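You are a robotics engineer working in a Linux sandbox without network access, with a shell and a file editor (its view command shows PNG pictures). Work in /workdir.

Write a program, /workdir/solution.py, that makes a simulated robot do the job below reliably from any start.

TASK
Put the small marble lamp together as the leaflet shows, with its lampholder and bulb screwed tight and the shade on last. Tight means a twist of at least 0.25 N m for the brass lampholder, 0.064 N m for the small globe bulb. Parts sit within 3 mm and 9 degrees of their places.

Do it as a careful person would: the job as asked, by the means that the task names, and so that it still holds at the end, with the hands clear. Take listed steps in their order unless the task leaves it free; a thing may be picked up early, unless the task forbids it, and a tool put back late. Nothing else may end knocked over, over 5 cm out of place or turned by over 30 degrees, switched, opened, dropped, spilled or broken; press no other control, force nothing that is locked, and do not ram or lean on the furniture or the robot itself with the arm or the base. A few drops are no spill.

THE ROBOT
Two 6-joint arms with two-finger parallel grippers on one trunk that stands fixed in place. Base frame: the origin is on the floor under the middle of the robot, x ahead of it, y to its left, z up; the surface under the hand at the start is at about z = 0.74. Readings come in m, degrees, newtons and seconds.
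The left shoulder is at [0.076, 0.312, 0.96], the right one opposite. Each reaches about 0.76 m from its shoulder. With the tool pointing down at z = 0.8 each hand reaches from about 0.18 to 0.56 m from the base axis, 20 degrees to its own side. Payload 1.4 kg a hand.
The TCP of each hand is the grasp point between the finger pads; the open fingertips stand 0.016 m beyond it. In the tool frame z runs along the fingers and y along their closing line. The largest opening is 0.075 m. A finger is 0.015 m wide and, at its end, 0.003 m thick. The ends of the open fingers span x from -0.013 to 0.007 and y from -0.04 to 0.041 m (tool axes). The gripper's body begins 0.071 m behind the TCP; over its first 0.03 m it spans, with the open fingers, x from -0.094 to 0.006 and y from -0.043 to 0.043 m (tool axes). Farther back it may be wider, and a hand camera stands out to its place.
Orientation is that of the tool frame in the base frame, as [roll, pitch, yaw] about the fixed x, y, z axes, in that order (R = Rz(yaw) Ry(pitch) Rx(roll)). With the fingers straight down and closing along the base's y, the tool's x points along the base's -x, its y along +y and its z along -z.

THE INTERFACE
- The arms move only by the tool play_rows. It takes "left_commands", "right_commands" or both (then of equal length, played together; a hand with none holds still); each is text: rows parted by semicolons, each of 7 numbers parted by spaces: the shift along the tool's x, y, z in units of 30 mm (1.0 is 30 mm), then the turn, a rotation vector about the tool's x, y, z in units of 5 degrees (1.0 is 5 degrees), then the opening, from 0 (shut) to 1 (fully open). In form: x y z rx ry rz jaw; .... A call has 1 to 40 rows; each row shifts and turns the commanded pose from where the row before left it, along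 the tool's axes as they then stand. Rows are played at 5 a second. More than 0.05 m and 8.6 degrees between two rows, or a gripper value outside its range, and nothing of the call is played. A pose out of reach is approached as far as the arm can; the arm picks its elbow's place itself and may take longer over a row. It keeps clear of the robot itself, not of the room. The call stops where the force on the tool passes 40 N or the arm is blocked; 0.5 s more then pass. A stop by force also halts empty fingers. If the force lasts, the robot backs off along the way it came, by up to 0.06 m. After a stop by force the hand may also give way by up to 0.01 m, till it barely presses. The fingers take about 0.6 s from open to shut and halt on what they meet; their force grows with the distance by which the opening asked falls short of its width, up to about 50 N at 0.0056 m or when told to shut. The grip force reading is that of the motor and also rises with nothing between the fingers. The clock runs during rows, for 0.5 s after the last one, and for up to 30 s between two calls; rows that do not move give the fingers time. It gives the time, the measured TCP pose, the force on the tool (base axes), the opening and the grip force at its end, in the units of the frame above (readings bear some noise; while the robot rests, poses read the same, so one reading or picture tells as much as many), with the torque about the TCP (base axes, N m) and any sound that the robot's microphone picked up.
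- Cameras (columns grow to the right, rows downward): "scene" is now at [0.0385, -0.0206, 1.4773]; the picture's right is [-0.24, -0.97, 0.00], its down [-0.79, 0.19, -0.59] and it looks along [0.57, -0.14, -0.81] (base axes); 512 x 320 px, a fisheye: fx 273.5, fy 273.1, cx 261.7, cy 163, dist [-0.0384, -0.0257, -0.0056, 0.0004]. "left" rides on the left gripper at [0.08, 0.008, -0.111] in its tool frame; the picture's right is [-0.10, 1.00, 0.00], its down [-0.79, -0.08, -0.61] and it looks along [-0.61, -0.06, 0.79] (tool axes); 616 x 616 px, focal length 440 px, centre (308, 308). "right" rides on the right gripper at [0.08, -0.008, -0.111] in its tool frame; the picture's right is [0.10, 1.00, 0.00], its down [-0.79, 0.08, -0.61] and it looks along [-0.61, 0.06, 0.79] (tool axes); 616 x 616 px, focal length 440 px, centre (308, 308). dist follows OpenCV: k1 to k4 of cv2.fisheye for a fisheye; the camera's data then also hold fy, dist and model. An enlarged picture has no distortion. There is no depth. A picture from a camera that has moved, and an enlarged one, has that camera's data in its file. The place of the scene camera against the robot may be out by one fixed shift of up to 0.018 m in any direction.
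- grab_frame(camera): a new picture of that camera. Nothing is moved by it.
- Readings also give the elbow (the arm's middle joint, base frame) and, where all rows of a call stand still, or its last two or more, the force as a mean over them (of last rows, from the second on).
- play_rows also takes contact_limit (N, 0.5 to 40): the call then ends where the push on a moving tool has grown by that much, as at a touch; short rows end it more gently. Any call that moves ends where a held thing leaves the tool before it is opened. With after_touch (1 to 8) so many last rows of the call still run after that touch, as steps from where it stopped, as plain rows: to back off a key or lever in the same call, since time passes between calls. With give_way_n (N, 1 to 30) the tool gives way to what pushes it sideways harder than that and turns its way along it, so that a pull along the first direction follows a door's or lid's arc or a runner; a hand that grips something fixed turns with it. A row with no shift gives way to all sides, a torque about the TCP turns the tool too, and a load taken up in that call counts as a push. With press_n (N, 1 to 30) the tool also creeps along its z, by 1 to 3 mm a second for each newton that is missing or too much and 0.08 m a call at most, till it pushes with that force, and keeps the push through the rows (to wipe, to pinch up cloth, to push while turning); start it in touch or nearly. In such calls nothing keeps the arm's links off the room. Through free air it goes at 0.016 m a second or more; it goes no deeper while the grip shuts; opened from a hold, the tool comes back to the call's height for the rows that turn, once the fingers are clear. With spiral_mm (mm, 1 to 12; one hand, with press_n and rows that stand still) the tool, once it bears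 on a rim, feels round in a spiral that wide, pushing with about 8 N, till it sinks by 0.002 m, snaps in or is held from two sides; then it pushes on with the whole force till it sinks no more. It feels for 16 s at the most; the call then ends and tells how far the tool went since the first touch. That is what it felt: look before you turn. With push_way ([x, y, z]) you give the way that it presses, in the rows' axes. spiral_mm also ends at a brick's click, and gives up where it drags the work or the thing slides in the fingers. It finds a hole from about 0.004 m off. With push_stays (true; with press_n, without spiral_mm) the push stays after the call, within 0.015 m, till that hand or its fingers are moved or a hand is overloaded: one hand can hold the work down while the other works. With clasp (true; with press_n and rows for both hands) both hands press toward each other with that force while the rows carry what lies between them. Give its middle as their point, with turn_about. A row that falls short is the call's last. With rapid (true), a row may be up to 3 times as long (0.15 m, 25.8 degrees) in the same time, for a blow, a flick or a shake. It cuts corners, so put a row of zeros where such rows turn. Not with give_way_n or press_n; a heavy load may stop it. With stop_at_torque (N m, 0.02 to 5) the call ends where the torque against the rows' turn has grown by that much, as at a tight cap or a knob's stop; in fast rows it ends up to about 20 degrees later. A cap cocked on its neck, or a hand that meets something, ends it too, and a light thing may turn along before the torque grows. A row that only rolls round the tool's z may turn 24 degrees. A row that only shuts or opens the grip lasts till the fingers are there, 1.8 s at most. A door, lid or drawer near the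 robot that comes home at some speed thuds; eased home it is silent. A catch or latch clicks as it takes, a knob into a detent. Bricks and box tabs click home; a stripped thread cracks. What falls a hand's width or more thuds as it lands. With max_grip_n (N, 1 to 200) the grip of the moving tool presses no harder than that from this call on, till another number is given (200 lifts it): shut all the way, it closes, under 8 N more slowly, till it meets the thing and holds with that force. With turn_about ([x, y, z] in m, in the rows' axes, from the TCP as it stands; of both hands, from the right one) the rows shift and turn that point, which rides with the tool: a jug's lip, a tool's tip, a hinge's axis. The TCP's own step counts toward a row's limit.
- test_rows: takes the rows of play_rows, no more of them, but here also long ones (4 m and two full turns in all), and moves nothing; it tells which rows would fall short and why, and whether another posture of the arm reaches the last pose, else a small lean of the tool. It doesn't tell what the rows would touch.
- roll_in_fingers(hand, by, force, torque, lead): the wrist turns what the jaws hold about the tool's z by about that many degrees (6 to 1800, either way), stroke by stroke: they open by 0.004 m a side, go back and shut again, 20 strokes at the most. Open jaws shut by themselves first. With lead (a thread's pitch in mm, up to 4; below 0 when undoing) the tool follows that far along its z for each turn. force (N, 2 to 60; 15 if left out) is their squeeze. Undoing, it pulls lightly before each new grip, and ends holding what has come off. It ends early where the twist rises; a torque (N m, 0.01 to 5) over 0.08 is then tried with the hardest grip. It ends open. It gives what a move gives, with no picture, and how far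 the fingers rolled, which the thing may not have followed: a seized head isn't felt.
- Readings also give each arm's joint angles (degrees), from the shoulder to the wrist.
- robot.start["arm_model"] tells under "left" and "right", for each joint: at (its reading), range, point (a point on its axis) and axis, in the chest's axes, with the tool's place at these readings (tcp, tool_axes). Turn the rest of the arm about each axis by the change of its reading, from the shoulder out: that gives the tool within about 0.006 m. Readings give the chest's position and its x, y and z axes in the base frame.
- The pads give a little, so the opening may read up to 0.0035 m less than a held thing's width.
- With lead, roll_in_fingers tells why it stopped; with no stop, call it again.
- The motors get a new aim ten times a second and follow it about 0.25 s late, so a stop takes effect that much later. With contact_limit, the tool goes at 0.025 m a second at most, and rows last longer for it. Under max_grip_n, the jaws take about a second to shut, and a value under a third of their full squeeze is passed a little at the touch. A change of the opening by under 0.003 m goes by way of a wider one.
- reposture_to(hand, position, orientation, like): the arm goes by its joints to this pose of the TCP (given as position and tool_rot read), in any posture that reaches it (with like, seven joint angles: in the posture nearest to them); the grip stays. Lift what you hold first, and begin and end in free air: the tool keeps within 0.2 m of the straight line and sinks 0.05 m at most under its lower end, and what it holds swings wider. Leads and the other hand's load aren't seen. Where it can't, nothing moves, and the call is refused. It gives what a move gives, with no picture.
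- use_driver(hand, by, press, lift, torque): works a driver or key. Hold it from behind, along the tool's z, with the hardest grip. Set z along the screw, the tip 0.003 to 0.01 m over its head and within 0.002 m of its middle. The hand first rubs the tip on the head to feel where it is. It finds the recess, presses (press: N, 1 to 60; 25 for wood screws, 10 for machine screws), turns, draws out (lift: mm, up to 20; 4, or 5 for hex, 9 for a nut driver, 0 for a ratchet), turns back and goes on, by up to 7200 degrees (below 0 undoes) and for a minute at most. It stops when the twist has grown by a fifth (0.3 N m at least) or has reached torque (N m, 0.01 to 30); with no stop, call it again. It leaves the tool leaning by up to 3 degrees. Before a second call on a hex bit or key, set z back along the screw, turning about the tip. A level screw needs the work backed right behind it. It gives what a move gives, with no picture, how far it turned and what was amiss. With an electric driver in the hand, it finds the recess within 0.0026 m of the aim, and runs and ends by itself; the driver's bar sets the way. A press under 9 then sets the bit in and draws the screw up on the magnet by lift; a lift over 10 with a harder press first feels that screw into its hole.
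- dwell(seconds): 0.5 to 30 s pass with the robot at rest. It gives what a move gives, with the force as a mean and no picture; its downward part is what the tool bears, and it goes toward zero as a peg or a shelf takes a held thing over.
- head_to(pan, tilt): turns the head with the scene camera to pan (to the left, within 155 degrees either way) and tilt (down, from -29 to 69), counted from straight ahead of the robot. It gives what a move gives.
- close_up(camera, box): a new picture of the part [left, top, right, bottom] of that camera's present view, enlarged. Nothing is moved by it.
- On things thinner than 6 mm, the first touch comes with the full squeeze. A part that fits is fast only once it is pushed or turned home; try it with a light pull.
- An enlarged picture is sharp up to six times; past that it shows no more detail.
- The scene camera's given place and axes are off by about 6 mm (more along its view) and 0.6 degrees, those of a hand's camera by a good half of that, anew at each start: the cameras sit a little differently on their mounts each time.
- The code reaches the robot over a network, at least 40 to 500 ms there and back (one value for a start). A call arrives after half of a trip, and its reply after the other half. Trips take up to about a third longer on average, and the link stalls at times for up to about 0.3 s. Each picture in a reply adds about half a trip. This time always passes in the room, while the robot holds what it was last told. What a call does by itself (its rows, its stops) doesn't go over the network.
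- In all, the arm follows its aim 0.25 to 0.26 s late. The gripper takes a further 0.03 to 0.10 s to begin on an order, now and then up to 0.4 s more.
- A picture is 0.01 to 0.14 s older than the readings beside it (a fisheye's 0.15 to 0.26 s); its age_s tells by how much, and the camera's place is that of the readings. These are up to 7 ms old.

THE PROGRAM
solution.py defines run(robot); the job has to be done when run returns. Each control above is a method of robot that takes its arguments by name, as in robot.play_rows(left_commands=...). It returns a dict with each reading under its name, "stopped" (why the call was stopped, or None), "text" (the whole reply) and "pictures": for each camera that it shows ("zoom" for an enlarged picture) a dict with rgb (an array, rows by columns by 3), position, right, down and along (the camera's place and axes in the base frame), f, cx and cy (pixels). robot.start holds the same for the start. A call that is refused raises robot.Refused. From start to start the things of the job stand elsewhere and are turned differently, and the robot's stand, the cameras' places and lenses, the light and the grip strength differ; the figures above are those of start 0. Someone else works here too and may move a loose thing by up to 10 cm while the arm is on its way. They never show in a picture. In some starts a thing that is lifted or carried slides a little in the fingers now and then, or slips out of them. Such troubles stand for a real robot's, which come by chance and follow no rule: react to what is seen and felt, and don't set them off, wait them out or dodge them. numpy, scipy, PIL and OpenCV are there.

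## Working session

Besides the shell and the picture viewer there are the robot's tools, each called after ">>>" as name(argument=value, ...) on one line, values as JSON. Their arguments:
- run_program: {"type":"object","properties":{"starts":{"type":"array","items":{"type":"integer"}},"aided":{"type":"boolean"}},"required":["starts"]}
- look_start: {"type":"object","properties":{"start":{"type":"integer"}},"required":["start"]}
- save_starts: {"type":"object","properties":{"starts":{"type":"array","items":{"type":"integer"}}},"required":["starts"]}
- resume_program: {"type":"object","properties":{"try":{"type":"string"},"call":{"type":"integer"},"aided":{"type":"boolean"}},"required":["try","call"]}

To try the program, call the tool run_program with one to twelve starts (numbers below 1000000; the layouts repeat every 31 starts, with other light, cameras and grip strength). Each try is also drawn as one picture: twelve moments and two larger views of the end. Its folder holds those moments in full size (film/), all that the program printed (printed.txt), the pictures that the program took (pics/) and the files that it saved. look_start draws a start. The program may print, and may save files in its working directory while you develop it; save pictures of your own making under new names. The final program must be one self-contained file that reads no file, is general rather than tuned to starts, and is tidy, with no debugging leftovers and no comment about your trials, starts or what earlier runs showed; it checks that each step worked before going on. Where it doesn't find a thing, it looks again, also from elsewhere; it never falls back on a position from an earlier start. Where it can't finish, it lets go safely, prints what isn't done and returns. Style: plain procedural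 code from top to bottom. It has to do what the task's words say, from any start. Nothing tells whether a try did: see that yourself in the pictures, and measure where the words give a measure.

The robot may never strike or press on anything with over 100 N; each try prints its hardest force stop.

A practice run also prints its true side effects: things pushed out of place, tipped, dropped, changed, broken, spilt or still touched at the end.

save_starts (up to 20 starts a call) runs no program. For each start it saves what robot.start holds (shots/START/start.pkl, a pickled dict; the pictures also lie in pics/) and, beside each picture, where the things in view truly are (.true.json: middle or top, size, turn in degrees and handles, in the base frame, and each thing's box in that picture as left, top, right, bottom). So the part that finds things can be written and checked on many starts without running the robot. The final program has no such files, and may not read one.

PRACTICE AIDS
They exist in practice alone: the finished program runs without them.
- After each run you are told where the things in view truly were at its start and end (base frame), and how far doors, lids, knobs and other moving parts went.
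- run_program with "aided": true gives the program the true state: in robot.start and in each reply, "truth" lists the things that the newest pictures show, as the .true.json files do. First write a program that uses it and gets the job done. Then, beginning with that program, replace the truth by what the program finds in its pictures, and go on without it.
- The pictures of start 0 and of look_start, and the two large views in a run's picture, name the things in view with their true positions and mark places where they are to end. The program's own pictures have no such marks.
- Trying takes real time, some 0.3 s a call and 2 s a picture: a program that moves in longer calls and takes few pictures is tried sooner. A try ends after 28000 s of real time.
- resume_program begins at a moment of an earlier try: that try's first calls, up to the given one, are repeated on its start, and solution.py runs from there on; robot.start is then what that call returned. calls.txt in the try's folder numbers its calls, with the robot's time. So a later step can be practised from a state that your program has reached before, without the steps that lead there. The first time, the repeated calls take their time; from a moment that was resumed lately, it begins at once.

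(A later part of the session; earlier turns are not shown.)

```bash
cd /workdir; cp -r src src_052; cat src/10_base.py src/15_parts.py src/20_shapes.py src/30_vision.py
```

```text
"""Put the small marble lamp together with two soft arms, guided by model fits in the cameras' pictures.

Poses are 4 x 4 matrices in metres. A twist is [shift, rotation vector] about a given point.
The origin of a part is the middle of its underside.
"""
from itertools import product

import cv2
import numpy as np
from scipy.spatial import ConvexHull
from scipy.spatial.transform import Rotation

MM = 0.001
DEG = np.pi / 180
TABLE = 0.74
UP = np.array([0.0, 0.0, 1.0])
HANDS = ("left", "right")
SIDE = {"left": 1, "right": -1}
OTHER = {"left": "right", "right": "left"}


# ---------------------------------------------------------------- poses

def rot(vector):
    return cv2.Rodrigues(np.asarray(vector, float))[0]


def rotvec(R):
    return Rotation.from_matrix(R).as_rotvec()


def pose(p=(0, 0, 0), R=np.eye(3)):
    T = np.eye(4)
    T[:3, :3], T[:3, 3] = R, p
    return T


def upright(p, yaw=0.0):
    return pose(p, rot(UP * yaw))


def inv(T):
    return pose(-T[:3, :3].T @ T[:3, 3], T[:3, :3].T)


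def apply(T, points):
    return np.asarray(points, float) @ T[:3, :3].T + T[:3, 3]


def raised(T, height):
    return pose(UP * height) @ T


def twisted(T, twist, about):
    R = rot(twist[3:])
    return pose(about + twist[:3] - R @ about, R) @ T


def twist_between(A, B, about):
    """The twist that takes pose A to pose B."""
    D = B @ inv(A)
    return np.r_[apply(D, about) - about, rotvec(D[:3, :3])]


def yaw_of(T):
    return np.arctan2(-T[0, 1], T[1, 1])


def lean_of(T):
    return np.arccos(np.clip(T[2, 2], -1, 1))


def wrap(angle, period=2 * np.pi):
    return (angle + period / 2) % period - period / 2


def unit(v):
    return v / (np.linalg.norm(v, axis=-1, keepdims=True) + 1e-12)


def tool_axes(yaw, slant):
    """Fingers closing level, pointing toward the heading yaw, slanted away from straight down."""
    return rot(UP * yaw) @ np.diag([-1.0, 1.0, -1.0]) @ rot([0, -slant, 0])


# ---------------------------------------------------------------- the lamp

ORDER = ["taper", "band", "green", "band", "green", "band", "flared", "holder", "bulb", "shade"]
EXTRAS = ["leaflet", "foot", "tray", "ring"]
SLABS = ["band", "green"]

# Heights over the table: of the tray's ridges, the foot's plate and the rod's top; of each part's underside
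# where it ends up, and where it first meets the lamp.
RIDGE, PLATE, ROD_TOP = 0.015, 0.024, 0.191
SEAT = np.array([24, 84, 89, 103, 108, 122, 127, 177, 199, 193]) * MM
ENTRY = [ROD_TOP] * 8 + [0.215, 0.263]

# The turn that leaves a part the same (degrees); its weight and the force to grip it with (newtons); how far it
# tends to slide ahead between the fingers (millimetres) and to roll, pitch and swivel there (degrees).
PARTS = {kind: dict(zip(("alike", "weight", "force", "slide", "wobble"), row)) for kind, row in {
    "taper": (90, 2.8, 50, 3.0, (1, 3, 1)),
    "band": (90, 0.5, 30, 3.0, (0.8, 0.8, 0.8)),
    "green": (90, 0.4, 30, 3.0, (1, 2, 1)),
    "flared": (90, 2.2, 50, 3.0, (1, 3, 1)),
    "holder": (15, 1.5, 35, 3.0, (1, 3, 1)),
    "bulb": (15, 0.2, 20, 3.0, (4, 1.5, 4)),
    "shade": (120, 0.6, 25, 0.7, (2, 3, 6)),
}.items()}

# How to hold a part that rests at a certain tilt (millimetres, degrees). The hand stops to look at the hover
# height, then lays a point of the tool (pad) on a point of the part (spot), at one of the slants against the part.
TIP, PAD = (6, 0, 16), (-2, 0, 7)
HOLDS = [dict(zip(("kind", "tilt", "width", "hover", "pad", "spot", "slants"), row)) for row in [
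    ("taper", 0, 40, 45, TIP, (0, 0, 46), (-40, 75)),
    ("taper", 97.6, 45, 65, PAD, (0, 0, 35), (-150, 150)),
    ("band", 0, 38, 40, TIP, (-2, 0, 0.5), (0, 75)),
    ("band", 90, 38, 50, (3, 0, 12), (0, 0, 2.5), (0, 150)),
    ("green", 0, 36, 40, (0, 0, 12), (2, 0, 10), (-40, 75)),
    ("green", 90, 36, 50, (0, 0, 11), (0, 0, 7), (-150, 150)),
    ("flared", 0, 50, 45, PAD, (2, 0, 48), (-40, 75)),
    ("flared", 82, 47, 65, PAD, (0, 0, 32), (-150, 150)),
    ("flared", 180, 45, 65, PAD, (0, 0, 24), (80, 280)),
    ("holder", 0, 42, 42, (-1, 0, 11), (1.5, 0, 33.5), (-40, 75)),
    ("holder", 56.7, 42, 60, (-1, 0, 11), (0, 0, 33.5), (-40, 75)),
    ("holder", 112, 56, 65, PAD, (0, 0, 20.5), (80, 280)),
    ("holder", 180, 56, 60, PAD, (0, 0, 20.5), (80, 280)),
    ("bulb", 0, 40, 52, (-1, 0, 5), (0, 0, 44), (-40, 75)),
    ("bulb", 71.4, 40, 52, (-1, 0, 5), (0, 0, 44), (-130, 130)),
    ("shade", 0, 3, 52, (-10, 0, -10), (0, 74, 98), (0, 75)),
]]

# Length and pitch of the threads, and the twist (N m, beyond that of running free) at which they are left.
THREADS = {"holder": {"length": 5.5 * MM, "pitch": 1.25 * MM, "tight": 0.3},
           "bulb": {"length": 8.7 * MM, "pitch": 2.8 * MM, "tight": 0.14}}


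# ---------------------------------------------------------------- shapes (given in millimetres)

def solid(points_mm, seen=True, hides=True):
    """A convex piece: its face planes, and its edges with the normals of the two faces at each."""
    points = np.asarray(points_mm, float) * MM
    hull = ConvexHull(points)
    normals = hull.equations[:, :3]
    edges = [[*points[np.delete(hull.simplices[i], k)], normals[i], normals[j]]
             for i, around in enumerate(hull.neighbors) for k, j in enumerate(around)
             if seen and i < j and normals[i] @ normals[j] < 0.99999]
    middle = (points.min(0) + points.max(0)) / 2
    return {"points": points, "planes": np.unique(hull.equations.round(7), axis=0), "hides": hides,
            "edges": np.array(edges).reshape(-1, 4, 3), "middle": middle,
            "radius": np.linalg.norm(points - middle, axis=1).max()}


def square(*levels, **kind):
    """A piece of square section from (width, height) levels."""
    return solid([(a * w / 2, b * w / 2, z) for w, z in levels for a in (-1, 1) for b in (-1, 1)], **kind)


def turned(*levels, **kind):
    """A round piece from (diameter, height) levels."""
    angles = np.arange(32) * np.pi / 16
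    return solid([(d / 2 * np.cos(a), d / 2 * np.sin(a), z) for d, z in levels for a in angles], **kind)


def box(xs, ys, zs, **kind):
    return solid([(x, y, z) for x in xs for y in ys for z in zs], **kind)


def mark(section, width, z):
    """The outline of a hole or ring on a level face."""
    return section((width, z), (width - 0.1, z + 0.01), hides=False)


def wire(*points_mm):
    """A line that shows from every side."""
    points = np.asarray(points_mm, float) * MM
    return {"points": points, "hides": False, "edges": np.array([[a, b, UP, -UP] for a, b in zip(points, points[1:])])}


def lifted(shape, height):
    return [solid((piece["points"] + UP * height) / MM, len(piece["edges"]) > 0, piece["hides"]) for piece in shape]


def block(below, above, height):
    return [square((below, 0), (above, height)), mark(square, 13.3, height), mark(square, 13.3, -0.01)]


def shade_shape():
    wall = [solid([(r * np.cos(a), r * np.sin(a), z) for a in (k * np.pi / 8 - 0.02, (k + 1) * np.pi / 8 + 0.02)
                   for r in (72, 74.5) for z in (0, 89)], seen=False) for k in range(16)]
    return wall + [turned((150, 0), (150, 90), hides=False), mark(turned, 58, 9), mark(turned, 47, 9)]


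SHAPES = {
    "foot": [square((130, 0), (130, 24)), square((12, 24), (12, 172), (9, 176)), turned((7.8, 176), (7.8, 190))],
    "taper": block(52, 36, 60),
    "band": block(38, 38, 5),
    "green": block(36, 36, 14),
    "flared": block(36, 50, 50),
    "holder": [turned((31, 0), (31, 19)), turned((56, 19), (56, 22)), turned((43, 22), (43, 38)),
               mark(turned, 15.3, 38)],
    "bulb": [turned((8.5, 0.3), (13.9, 3.8), (13.9, 16)), turned((16.8, 15.6), (30.8, 32)),
             turned(*[(40 * np.cos(a * DEG), 44 + 20 * np.sin(a * DEG)) for a in range(-47, 86, 12)])],
    "shade": shade_shape(),
    "ring": [turned((52, 0), (52, 15)), mark(turned, 15, 15)],
    "tray": [box((-35, 35), (-105, 105), (0, 5))] + [box((-25, 25), (y - 11, y + 11), (5, 15)) for y in (-70, 0, 70)],
    "leaflet": [solid([(x, y, z) for y in (-210, 210) for x, z in ((-96, 2), (40, 265), (96, 0))])],
}

# Points on the foot's brass dot and on the shade's spokes, and on either side of them.
DOT = np.array([[(x, side, 24.5) for x in np.linspace(-48, -42, 30)] for side in (0, -13, 13)])
SPOKES = np.array([[rot(UP * turn * DEG) @ (x, side, 8) for turn in (0, 120, 240) for x in np.r_[33:70:2, 70:74.5:0.4]]
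                   for side in (0, -4, 4)])


# ---------------------------------------------------------------- fitting shapes to pictures

def camera_pose(picture):
    axes = np.array([picture["right"], picture["down"], picture["along"]]).T
    return pose(picture["position"], Rotation.from_matrix(axes).as_matrix())


def make_view(picture, correction):
    rgb = np.asarray(picture["rgb"], np.float32)
    mix = np.array([[0.33, 0.34, 0.33], [1.0, -1.0, 0.0], [0.5, 0.5, -1.0]], np.float32)
    read = camera_pose(picture)
    return {"rgb": rgb, "read": read, "T": correction @ read, "f": picture["f"], "arms": [],
            "c": np.array([picture["cx"], picture["cy"]]) - 0.5,
            "tone": cv2.GaussianBlur(rgb @ mix.T, (0, 0), 0.8), "level": cv2.blur(rgb.mean(2), (21, 21)) + 25}


def project(view, points):
    local = apply(inv(view["T"]), points)
    return view["c"] + view["f"] * local[..., :2] / np.maximum(local[..., 2:], 1e-3)


def sample(image, pixels):
    pixels = pixels.astype(np.float32)
    return cv2.remap(image, pixels[..., 0], pixels[..., 1], cv2.INTER_LINEAR, borderMode=cv2.BORDER_REPLICATE)


def in_picture(view, pixels, border=3):
    return ((pixels > border) & (pixels < np.array(view["rgb"].shape[1::-1]) - border)).all(-1)


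def hidden(eye, points, bodies):
    """Which of the points lie behind a piece of one of the bodies."""
    out = np.zeros(len(points), bool)
    for body in bodies:
        back = inv(body["T"])
        start = apply(back, points)
        way = apply(back, eye) - start
        along = unit(way)
        for piece in body["shape"]:
            if not piece["hides"]:
                continue
            off = piece["middle"] - start
            near = np.flatnonzero(~out & ((off ** 2).sum(1) - (off * along).sum(1) ** 2 < piece["radius"] ** 2))
            if not len(near):
                continue
            height = start[near] @ piece["planes"][:, :3].T + piece["planes"][:, 3] + 0.15 * MM
            rate = way[near] @ piece["planes"][:, :3].T + 1e-12
            cut = -height / rate
            out[near] = np.where(rate < 0, cut, 0).max(1).clip(0) < np.where(rate > 0, cut, 1).min(1).clip(None, 1)
    return out


def behind_arms(view, points):
    return hidden(np.zeros(3), apply(inv(view["T"]), points), view["arms"])


def outline(view, body, bodies, spacing=5.0):
    """Points on the body's visible edges, about spacing pixels apart, and the edges' directions."""
    edges = np.concatenate([piece["edges"] for piece in body["shape"]])
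    eye = view["T"][:3, 3]
    sight = unit(apply(inv(body["T"]), eye) - edges[:, 0])
    first, second = (sight * edges[:, 2]).sum(1), (sight * edges[:, 3]).sum(1)
    crease = ((edges[:, 2] * edges[:, 3]).sum(1) < 0.8) & (np.minimum(first, second) > 0.05)
    edges = edges[(first * second < 0) | crease]
    a, b = apply(body["T"], edges[:, 0]), apply(body["T"], edges[:, 1])
    length = np.linalg.norm(project(view, a) - project(view, b), axis=1).clip(1e-6, 3000)
    ends = np.cumsum(length)
    marks = np.arange(spacing / 2, length.sum(), spacing)
    k = np.searchsorted(ends, marks).clip(0, len(ends) - 1)
    points = b[k] + (a[k] - b[k]) * ((ends[k] - marks) / length[k])[:, None]
    keep = in_picture(view, project(view, points))
    keep[keep] = ~behind_arms(view, points[keep])
    keep[keep] = ~hidden(eye, points[keep], [body] + [other for other in bodies if other is not body])
    return points[keep], unit(b - a)[k][keep]


def edge_pixels(view, points, ways):
    pixels = project(view, points)
    along = unit(project(view, points + ways * 1e-4) - pixels)
    return pixels, along, along[:, ::-1] * [1, -1]


def edge_offsets(view, pixels, along, across, reach):
    """For each model edge point: how far off the likeliest picture edge lies, and how clear it is (0 to 1)."""
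    steps = np.arange(-int(2 * reach) - 3, int(2 * reach) + 4)
    line = pixels[:, None] + steps[None, :, None] * across[:, None]
    strips = [sample(view["tone"], line + s * along[:, None]) for s in (-2, 0, 2)]
    mean = sum(strips) / 3
    slope = np.linalg.norm(mean[:, 2:] - mean[:, :-2], axis=2) / 2
    askew = np.linalg.norm(strips[2] - strips[0], axis=2)[:, 2:-2] / 4
    before, here, after = slope[:, :-2], slope[:, 1:-1], slope[:, 2:]
    strength = here / sample(view["level"], line[:, 2:-2])
    clear = strength ** 2 / (strength ** 2 + 0.03 ** 2) * (here >= before) * (here > after) * (askew < 0.5 * here)
    best = (clear * strength ** 0.3 * np.exp(-0.5 * (steps[2:-2] / reach) ** 2)).argmax(1)
    at = np.arange(len(pixels)), best
    fine = 0.5 * (after[at] - before[at]) / np.maximum(2 * here[at] - before[at] - after[at], 1e-6)
    return steps[2:-2][best] + fine.clip(-0.5, 0.5), clear[at]


def edge_field(tone, level, blur):
    """Edge strength as a two-channel picture: cosine and sine of twice the edge's angle."""
    gx, gy = (cv2.Sobel(tone, cv2.CV_32F, *order) / (8 * level[..., None]) for order in ((1, 0), (0, 1)))
    xx, yy, xy = (gx * gx).sum(2), (gy * gy).sum(2), (gx * gy).sum(2)
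    scale = cv2.dilate(xx + yy, np.ones((5, 5), np.uint8)) + 0.03 ** 2
    return cv2.GaussianBlur(np.dstack([(xx - yy) / scale, 2 * xy / scale]), (0, 0), blur)


def best_shift(view, points, ways, reach):
    """The shift in the picture, up to reach pixels, that lays the model's edges best on the picture's."""
    reach = int(min(reach, 200) / 2) + 1
    if "field" not in view:
        view["field"] = np.pad(edge_field(view["tone"], view["level"], 2.0)[::2, ::2], ((102, 102), (102, 102), (0, 0)))
    pixels, _, across = edge_pixels(view, points, ways)
    score = np.zeros((2 * reach + 1, 2 * reach + 1), np.float32)
    for (u, v), (nx, ny) in zip(np.round(pixels / 2).astype(int) + 102, across.tolist()):
        window = view["field"][v - reach:v + reach + 1, u - reach:u + reach + 1]
        score += window[..., 0] * (nx * nx - ny * ny) + window[..., 1] * (2 * nx * ny)
    far = np.linspace(-1, 1, 2 * reach + 1) ** 2
    score *= 1 - 0.12 * (far[:, None] + far)
    v, u = np.unravel_index(score.argmax(), score.shape)
    return score[v, u] / (len(points) + 5), 2.0 * np.array([u - reach, v - reach])


def firmness(shift, turn, axes=np.eye(3)):
    """Information matrix of a twist known to within these spreads (mm, degrees) along the given axes."""
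    spread = np.r_[np.broadcast_to(shift, 3) * MM, np.broadcast_to(turn, 3) * DEG]
    both = np.kron(np.eye(2), axes)
    return both @ np.diag(spread ** -2.0) @ both.T


def support(view, body, bodies):
    """The share of the body's visible outline that the picture bears out, and the number of points on it."""
    points, ways = outline(view, body, bodies)
    if len(points) < 5:
        return 0.0, 0
    slack = max(1.3, 0.5 * MM * view["f"] / np.linalg.norm(points.mean(0) - view["T"][:3, 3]))
    offset, clear = edge_offsets(view, *edge_pixels(view, points, ways), slack)
    return float(np.mean(np.minimum(2 * clear, 1) * (np.abs(offset) < slack))), len(points)


def adjust(views, bodies, screens, ties, about, reaches=(6, 4, 3, 2, 1.5)):
    """Move cameras and bodies till the bodies' edges lie on the pictures' edges.

    Each tie (thing, anchor, start, information) lets a camera or body move, and draws it toward its
    start pose, which rides with the anchor if there is one. Screens only hide what lies behind them.
    Returns the covariance of the tied things' twists.
    """
    slot = {id(tie[0]): slice(6 * k, 6 * k + 6) for k, tie in enumerate(ties)}
    size = 6 * len(ties)
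    prior = np.zeros((size, size))
    for thing, anchor, _, information in ties:
        rows = np.eye(size)[slot[id(thing)]] - (0 if anchor is None else np.eye(size)[slot[id(anchor)]])
        prior += rows.T @ information @ rows
    for reach in reaches:
        rows, offsets, weights, slacks = [np.zeros((0, size))], [[]], [[]], [[]]
        for view in views:
            for body in bodies:
                points, ways = outline(view, body, bodies + screens)
                if not len(points):
                    continue
                pixels, along, across = edge_pixels(view, points, ways)
                local = apply(inv(view["T"]), points)
                scale = view["f"] / local[:, 2]
                slack = np.maximum(1, 0.25 * MM * scale)
                offset, clear = edge_offsets(view, pixels, along, across, max(reach, 1.5 * slack.mean()))
                push = np.c_[across, -(across * local[:, :2]).sum(1) / local[:, 2]] @ view["T"][:3, :3].T
                push = np.c_[push, np.cross(points - about, push)] * scale[:, None]
                row = np.zeros((len(points), size))
                for thing, sign in ((body, 1), (view, -1)):
                    if id(thing) in slot:
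                        row[:, slot[id(thing)]] = sign * push
                rows.append(row)
                offsets.append(offset)
                weights.append(clear / (1.5 * slack) ** 2)
                slacks.append(slack)
        J, offset, weight, slack = (np.concatenate(part) for part in (rows, offsets, weights, slacks))
        moved = np.concatenate([twist_between(start, thing["T"], about) for thing, _, start, _ in ties])
        step = np.zeros(size)
        for width in (1.0, 0.7, 0.5, 0.4, 0.4):
            w = weight / (1 + ((offset - J @ step) / (width * np.maximum(reach, 2 * slack))) ** 2) ** 2
            normal = prior + (J.T * w) @ J
            step = np.linalg.solve(normal, J.T @ (w * offset) - prior @ moved)
        for thing, _, _, _ in ties:
            thing["T"] = twisted(thing["T"], step[slot[id(thing)]], about)
    return np.linalg.inv(normal)


def swing_camera(view, bodies, screens, angle):
    """Coarsely turn the camera, by up to this angle, so that the bodies show where the picture has them."""
    start, tries = view["T"], []
    for roll in np.arange(-int(angle / (2 * DEG)), int(angle / (2 * DEG)) + 1) * 2 * DEG:
        view["T"] = start @ upright([0, 0, 0], roll)
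        points, ways = (np.concatenate(part) for part in zip(*[outline(view, b, bodies + screens, 8) for b in bodies]))
        if len(points):
            score, shift = best_shift(view, points, ways, angle * view["f"])
            tries.append((score * (1 - 0.1 * (roll / angle) ** 2), view["T"], project(view, points).mean(0), shift))
    view["T"] = start
    if tries:
        _, T, middle, shift = max(tries, key=lambda entry: entry[0])
        was, now = (unit(np.r_[pixel - view["c"], view["f"]]) for pixel in (middle, middle + shift))
        view["T"] = T @ pose(R=rot(np.cross(now, was)))
```

```bash
cd /workdir; cat src/35_find.py src/40_arm.py
```

```text
# ---------------------------------------------------------------- finding things on the table

COLOUR = {"leaflet": "paper", "foot": "white", "shade": "linen", "tray": "yellow", "holder": "brass", "ring": "yellow",
          "taper": "white", "flared": "white", "bulb": "white", "green": "green", "band": "brass"}
YAWS = {"leaflet": range(-28, 29, 4), "tray": range(-90, 90, 6), "foot": range(-45, 45, 5),
        "shade": [0], "holder": [0], "ring": [0], "bulb": [0]}
FLAT = 0.01


def mosaic(views):
    """One wide view from enlarged pictures that the scene camera took from the same place."""
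    f, size = 900.0, (1500, 720)
    rgb = np.zeros((*size[::-1], 3), np.float32)
    for view in sorted(views, key=lambda v: v["f"]):
        scale = f / view["f"]
        warp = np.c_[np.eye(2) * scale, np.array(size) / 2 - 0.5 - scale * view["c"]]
        inside = cv2.warpAffine(np.ones(view["rgb"].shape[:2], np.float32), warp, size) > 0.999
        rgb[inside] = cv2.warpAffine(view["rgb"], warp, size)[inside]
    read = views[0]["read"]
    picture = {"rgb": rgb, "position": read[:3, 3], "right": read[:3, 0], "down": read[:3, 1], "along": read[:3, 2],
               "f": f, "cx": size[0] / 2, "cy": size[1] / 2}
    return dict(make_view(picture, views[0]["T"] @ inv(read)), arms=views[0]["arms"])


def table_grid(step):
    x, y = np.meshgrid(np.arange(0.15, 0.86, step), np.arange(-0.6, 0.6, step), indexing="ij")
    return np.dstack([x, y, np.full_like(x, TABLE)])


def colour_masks(view):
    """Which pixels show which material, judged against the table's colour. Glare is told by its soft borders."""
    pixels = project(view, table_grid(0.01)[8:45, 20:-20])
    table = np.median(sample(view["rgb"], pixels)[in_picture(view, pixels)], axis=0)
    around = cv2.medianBlur(view["rgb"][::4, ::4].astype(np.uint8), 51)
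    here, around = (np.log((rgb + 4.0) / (table + 4)) for rgb in
                    (cv2.GaussianBlur(view["rgb"], (0, 0), 1), cv2.resize(around, view["rgb"].shape[1::-1])))
    glare = (np.abs(here - around).max(2) < 0.14) & (around[..., 1] < 0.35)
    red, yellow, light = here[..., 0] - here[..., 1], here[..., 1] - here[..., 2], here[..., 1]
    golden = yellow - (around[..., 1] - around[..., 2]).clip(-0.06, 0)
    return {"white": (red < -0.07) & (red > -0.25) & (yellow < -0.08) & (light > -0.1) & ~glare,
            "paper": (red < -0.07) & (light > 0.3),
            "linen": (red < -0.035) & (red > -0.14) & (yellow > -0.03) & (yellow < 0.13) & (light > 0),
            "yellow": (yellow > 0.12) & (light > -0.2),
            "brass": ((golden > 0.28) & (light > -0.3)) | ((golden > 0.4) & (light > -0.7)),
            "green": (red < -0.23) & (light > -1)}


def silhouette(view, bodies):
    mask = np.zeros(view["rgb"].shape[:2], np.uint8)
    for body in bodies:
        for piece in body["shape"]:
            points = apply(body["T"], piece["points"])
            if piece["hides"] and apply(inv(view["T"]), points)[:, 2].min() > 0.01:
                cv2.fillConvexPoly(mask, cv2.convexHull(project(view, points).round().astype(np.int32)), 1)
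    return mask


def grown(mask, pixels):
    return cv2.dilate(mask, np.ones((2 * pixels + 1, 2 * pixels + 1), np.uint8)) > 0


def in_the_open(view, screens):
    """The pixels that neither these bodies nor the robot cover."""
    return ~grown(silhouette(view, screens + [dict(body, T=view["T"] @ body["T"]) for body in view["arms"]]), 3)


def middle_of(body):
    points = np.concatenate([piece["points"] for piece in body["shape"]])
    return apply(body["T"], (points.min(0) + points.max(0)) / 2)


def width_of(body):
    return max(np.ptp(piece["points"][:, 1]) for piece in body["shape"])


def levels_of(body):
    return np.concatenate([apply(body["T"], piece["points"])[:, 2] for piece in body["shape"]])


def resting(shape, tilt):
    """The pose in which the shape rests on the origin at this tilt (degrees)."""
    body = {"shape": shape, "T": pose(R=rot([0, tilt * DEG, 0]))}
    return pose([-middle_of(body)[0], 0, -levels_of(body).min()]) @ body["T"] if tilt else body["T"]


def height_of(body):
    return body["T"][2, 3] - TABLE


def slid(view, T, point, shift):
    """The pose moved on its level so that this point of it shifts by so many pixels."""
    ray = view["T"][:3, :3] @ np.r_[project(view, point) + shift - view["c"], view["f"]]
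    eye = view["T"][:3, 3]
    return pose(eye + ray * (point[2] - eye[2]) / ray[2] - point) @ T


def coloured(view, body, screens, colours):
    """The share of the body's visible patch that has its colour; a hidden body passes."""
    inside = (silhouette(view, [body]) > 0) & in_the_open(view, screens)
    return ((inside & colours[COLOUR[body["kind"]]]).sum() + 20) / (inside.sum() + 20)


def likeness(view, body, screens, colour):
    """How well both the edges and the coloured patch bear the body out (0 to 1)."""
    free, inside = in_the_open(view, screens), silhouette(view, [body])
    patch = colour & free & grown(inside, 11)
    inside = (inside > 0) & free
    share, count = support(view, body, screens)
    return share * min(count / 25, 1) * (patch & inside).sum() / ((patch | inside).sum() + 60)


def lay_on(view, body, screens, turns, reach):
    """Slide the body on its level by up to reach, trying these turns, till it lies best on the picture's edges."""
    middle, tries = middle_of(body), []
    pixels = reach * view["f"] / np.linalg.norm(middle - view["T"][:3, 3])
    for turn in turns:
        T = twisted(body["T"], np.r_[0, 0, 0, UP * turn], middle)
        points, ways = outline(view, dict(body, T=T), screens)
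        if len(points):
            score, shift = best_shift(view, points, ways, pixels)
            tries.append((score, slid(view, T, points.mean(0), shift)))
    if tries:
        body["T"] = max(tries, key=lambda entry: entry[0])[1]
        level = firmness([10, 10, FLAT], [FLAT, FLAT, 8 if len(turns) > 1 else FLAT])
        adjust([view], [body], screens, [(body, None, body["T"], level)], middle_of(body))


def lift_onto(view, body, supports):
    """Bring a body that was found inside the supports up its line of sight, till it lies on them."""
    middle = middle_of(body)
    points = apply(body["T"], np.concatenate([piece["points"] for piece in body["shape"]]))
    points, sight = points + (middle - points) * [0.15, 0.15, 0], view["T"][:3, 3] - middle
    while hidden(points + UP, points, supports).any():
        points, body["T"] = points + sight / sight[2] * MM, pose(sight / sight[2] * MM) @ body["T"]


def turns_to_try(kind, tilt):
    return np.array(range(0, 360, 10) if tilt % 180 else YAWS.get(kind, range(-45, 45, 9))) * DEG


def candidates(view, kind, colour, count):
    """Places on the table where a patch of that colour, and of a fitting size, shows as such a thing would."""
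    points = max((piece["points"] for piece in SHAPES[kind]), key=lambda p: np.ptp(p[:, 1]))
    width, grid = min(np.ptp(points[:, 1]), 0.2), table_grid(0.004)
    pixels = project(view, grid + UP * points[:, 2].mean())
    covered = sample(colour.astype(np.uint8), pixels) * in_picture(view, pixels)
    narrow, wide = (cv2.GaussianBlur(covered.astype(np.float32), (0, 0), width / span) for span in (0.012, 0.005))
    share, patches, places = narrow - wide, cv2.connectedComponents(covered)[1], []
    while len(places) < count and share.max() > 0.08:
        best = np.unravel_index(share.argmax(), share.shape)
        places.append(grid[best])
        share[np.linalg.norm(grid - grid[best], axis=2) < 0.8 * width] = 0
        share[grown((patches == patches[best]).astype(np.uint8), 2)] *= 0.7
    return places


def find(view, colours, kind, shape, known, tilt):
    """The best match, with its likeness, for a thing of this kind at this tilt that the known things don't explain."""
    colour = colours[COLOUR[kind]] & in_the_open(view, known)
    best = {"likeness": 0}
    for place in candidates(view, kind, colour, 3 if tilt or kind == "leaflet" else 6):
        thing = {"kind": kind, "shape": shape}
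        for reach in (0.12, 0.03) if kind in ("leaflet", "tray", "shade", "foot") else (0.03,):
            thing["T"] = pose(place) @ resting(shape, tilt)
            lay_on(view, thing, known, turns_to_try(kind, tilt), reach)
            place = thing["T"][:3, 3]
        thing["likeness"] = likeness(view, thing, known, colour)
        best = max(best, thing, key=lambda entry: entry["likeness"])
    return best


# ---------------------------------------------------------------- the arm's geometry

JOINT_LOW = np.array([-148, -88, 2, -88, -88, -118]) * DEG
JOINT_HIGH = np.array([148, 118, 175, 88, 88, 118]) * DEG


def joints_for(hand, T):
    """Joint angles for tool poses, the points (base, shoulder, elbow, wrist, hand's root) and the joints' axes."""
    p, x, z = T[..., :3, 3], T[..., :3, 0], T[..., :3, 2]
    base = np.array([0.06, 0.3 * SIDE[hand], 0.96]) + 0 * p
    root = p - 0.044 * x - 0.1663 * z
    out = unit((root - base) * [1, 1, 0])
    side = np.cross(UP, out)
    swing = (z * side).sum(-1)
    link = unit(z - swing[..., None] * side)
    wrist, shoulder = root - 0.074 * link, base + 0.02 * out
    ahead, above = ((wrist - shoulder) * out).sum(-1), (wrist - shoulder)[..., 2]
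    span, upper, fore = np.hypot(ahead, above), 0.264, np.hypot(0.245, 0.06)
    at_shoulder = np.arccos(np.clip((upper ** 2 + span ** 2 - fore ** 2) / (2 * upper * span), -1, 1))
    at_elbow = np.arccos(np.clip((span ** 2 - upper ** 2 - fore ** 2) / (2 * upper * fore), -1, 1))
    lean, bend = np.arctan2(ahead, above) - at_shoulder, at_elbow + np.arctan2(0.06, 0.245)
    pitch = wrap(np.arctan2((link * out).sum(-1), link[..., 2]) - lean - bend)
    hinge = np.cross(link, side)
    roll = np.arctan2((np.cross(-hinge, x) * z).sum(-1), -(hinge * x).sum(-1))
    elbow = shoulder + upper * (np.sin(lean)[..., None] * out + np.cos(lean)[..., None] * UP)
    angles = [np.arctan2(out[..., 1], out[..., 0]), lean, bend, pitch, np.arcsin(swing.clip(-1, 1)), roll]
    points, axes = [base, shoulder, elbow, wrist, root, root], [UP + 0 * p, side, side, side, hinge, z]
    return np.stack(angles, -1), np.stack(points, -2), np.stack(axes, -2)


def joint_room(arm, T):
    """How far the nearest joint reads from its end, or the elbow from being stretched out.

    When the hand is swung far to the side, the joints next to that one turn fast and need more room.
    """
    angles, points, _ = joints_for(arm["name"], T)
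    margins = np.minimum(angles + arm["misread"] - JOINT_LOW, JOINT_HIGH - angles - arm["misread"])
    margins[..., 3::2] *= np.minimum(2 * np.cos(angles[..., 4:5]), 1)
    span = np.linalg.norm(points[..., 3, :] - points[..., 1, :], axis=-1)
    return np.minimum(margins.min(-1), (0.508 - span) / (2.2 * MM) * DEG)


def within_range(hand, T):
    """The pose, turned on its spot as far as it takes to keep the joints off their ends."""
    for _ in range(4):
        angles, _, axes = joints_for(hand, T)
        T = pose(T[:3, 3], rot((angles.clip(JOINT_LOW + DEG, JOINT_HIGH - DEG) - angles) @ axes) @ T[:3, :3])
    return T


def finger_shape(side):
    levels = [(17, -7, 4), (-14, -31, 10), (-38, -44, 20), (-71, -94, 28)]
    return [solid([(x, side * y, z) for z, far, thick in pair for x in (far, 7) for y in (-0.3, thick)])
            for pair in zip(levels, levels[1:])]


def finger_lines(side):
    """A finger's outline as the hand's own camera sees it."""
    return [wire(*[(6, side * y, z) for y, z in ((0.5, 16), (2, 16), (3, 13.7), (8.6, -14), (18.7, -38))]),
            wire((-5.5, 0, 15.2), (-13, 0, 7.5), (-27, 0, -11), (-40, 0, -35))]


FINGERS = [finger_shape(1), finger_shape(-1)]
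FINGER_LINES = [finger_lines(1), finger_lines(-1)]
PALM = [box((-94, 6), (-50, 50), (-100, -56)), box((-76, -12), (-32, 32), (-200, -100))]
STICK = [box((-12, 78), (-12, 12), (-126, -112)), box((74, 102), (-20, 20), (-135, -107))]
LINKS = [[square((70, -35), (70, 300))],
         [solid([(x, y, z) for z, top in ((-35, -90), (285, -35)) for x in (top, 35) for y in (-35, 35)])],
         [square((70, -35), (70, 110)), box((-85, -30), (-32, 32), (42, 106))]]
TRUNK = {"shape": [box((-200, 162), (-433, 433), (830, 860))], "T": np.eye(4)}
TRUNK_CORNER = TRUNK["shape"][0]["points"].max(0)
CAMERA = np.array([0.08, 0, -0.111])


def fingers_at(T, opening, shapes=FINGERS):
    return [{"shape": shape, "T": T @ pose([0, side * opening / 2, 0])} for shape, side in zip(shapes, (1, -1))]


def hand_bodies(T, opening):
    return [{"shape": PALM, "T": T}] + fingers_at(T, opening)


def arm_bodies(hand, T, opening):
    _, points, axes = joints_for(hand, T)
    ways = unit(points[2:5] - points[1:4])
    links = [{"shape": shape, "T": pose(p, np.c_[np.cross(axes[1], z), axes[1], z])}
             for shape, p, z in zip(LINKS, points[1:4], ways)]
    return hand_bodies(T, opening) + [{"shape": STICK, "T": T}] + links


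def hand_balls(opening):
    """Balls (x, y, z, radius) that fill the hand, in the tool's frame."""
    rows = [(14, -5, 2, 3), (5, -13, 2.7, 4), (-6, -20, 3.6, 4), (-18, -27, 5, 4),
            (-32, -32, 8, 3), (-48, -58, 11, 3), (-64, -84, 12, 5)]
    fingers = [(x, side * (opening / MM / 2 + r), z, r)
               for side in (1, -1) for z, far, r, count in rows for x in np.linspace(6 - r, far, count)]
    palm = [(x, y, -80, 18) for x in (-10, -44, -78) for y in (-36, -12, 12, 36)]
    body = [(-44, 0, z, 40) for z in (-110, -140, -170)]
    camera = [(x, 0, -119, 10) for x in (10, 30, 50, 70)] + [(88, y, -121, 15) for y in (-8, 8)]
    return np.array(fingers + palm + body + camera) * MM


def clearance(centres, radii, bodies):
    """For each set of balls, the least gap to the bodies; gaps over 5 cm aren't told apart."""
    gaps = np.full(centres.shape[:-1], 0.05) + radii
    for body in bodies:
        local = apply(inv(body["T"]), centres)
        for piece in body["shape"]:
            if piece["hides"]:
                near = ((local - piece["middle"]) ** 2).sum(-1) < (piece["radius"] + gaps) ** 2
                planes = piece["planes"]
                gaps[near] = np.minimum(gaps[near], (local[near] @ planes[:, :3].T + planes[:, 3]).max(-1))
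    return (gaps - radii).min(-1)


def room(arm, poses, balls, bodies):
    """The arm's gap to the bodies, the table and the robot itself (also as it reads) at each pose."""
    poses = np.asarray(poses)
    _, points, axes = joints_for(arm["name"], poses)
    links = [points[:, k] + share * (points[:, k + 1] - points[:, k]) for k, share in
             ((1, 0.7), (2, 0), (2, 0.25), (2, 0.5), (2, 0.75), (3, 0), (3, 0.5))] + [points[:, 4] + 0.055 * axes[:, 4]]
    centres = np.concatenate([poses[:, None, :3, 3] + balls[:, :3] @ poses[:, :3, :3].transpose(0, 2, 1),
                              np.stack(links, 1)], 1)
    radii = np.r_[balls[:, 3], np.full(len(links), 0.045)]
    bulky = radii > 0.009
    table = (centres[:, bulky, 2] - radii[bulky]).min(1) - TABLE
    turn, shift = arm["misread"] @ axes, arm["misread"] @ np.cross(points, axes)
    as_read = centres + np.cross(turn[:, None], centres) + shift[:, None]
    beyond = (np.array([centres, as_read]) - TRUNK_CORNER).clip(0)
    trunk = (np.hypot(beyond[..., 0], beyond[..., 2]) - radii).min((0, 2)) - 3 * MM
    camera = poses[:, :3, 3] + poses[:, :3, :3] @ CAMERA
    upper_arm = points[:, 1:2] + np.linspace(-0.4, 1, 15)[:, None] * (points[:, 2:3] - points[:, 1:2])
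    own = np.linalg.norm(upper_arm - camera[:, None], axis=2).min(1) - 0.075
    gap = np.min([clearance(centres, radii, bodies), table, trunk], axis=0)
    return np.where(own > 0, gap, -1.0)


def screened(tools, targets, bodies):
    """The share of a thing at each target that the trunk and the bodies hide from a hand's camera at these poses."""
    cameras = tools[..., :3, 3] + tools[..., :3, :3] @ CAMERA
    return np.mean([hidden(cameras.reshape(-1, 3), targets.reshape(-1, 3) + [x, y, 0], bodies + [TRUNK])
                    for x, y in product((-0.015, 0, 0.015), repeat=2)], axis=0).reshape(cameras.shape[:-1])


def jacobian(hand, T, about):
    _, points, axes = joints_for(hand, T)
    return np.vstack([np.cross(axes, about - points).T, axes.T])


def error_model(hand, T, load, about):
    """The twist about a point that each unknown error of the arm gives to its camera.

    The errors are: joint offsets, joint scales, joint sag under weight, the place of the whole arm,
    a remainder that holds only near the present pose and, last, the camera's place on the hand.
    """
    def shifted(point, axes=np.eye(3)):
        return np.block([[axes, np.cross(axes.T, about - point).T], [np.zeros((3, 3)), axes]])

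    angles, points, axes = joints_for(hand, T)
    J = jacobian(hand, T, about)
    weights = [(15, points[1:3].mean(0)), (10, points[2:4].mean(0)), (4.5, points[3:5].mean(0)), (4, points[4]),
               (7, apply(T, [-0.042, 0, -0.085])), (load, T[:3, 3])]
    torques = [sum(np.cross(at - points[j], -UP * weight) @ axes[j] for weight, at in weights[j - 1:])
               for j in range(1, 5)]
    return np.hstack([J, J * (angles - [0, 0.4, 1.8, 0.6, 0, 0]), J[:, 1:5] * torques, shifted(points[0]),
                      shifted(T[:3, 3]), shifted(apply(T, CAMERA), T[:3, :3])])


ERROR_SPREAD = np.r_[[2.2 * DEG] * 6, [0.6 * DEG] * 6, np.array([0.1, 0.1, 0.6, 1]) * DEG,
                     np.array([8, 8, 6]) * MM, np.array([0.4, 0.4, 0.8]) * DEG,
                     [1.2 * MM] * 3, [0.3 * DEG] * 3, [4 * MM] * 3, [0.45 * DEG] * 3]
NEARBY, MOUNT = slice(-12, -6), slice(-6, None)
```

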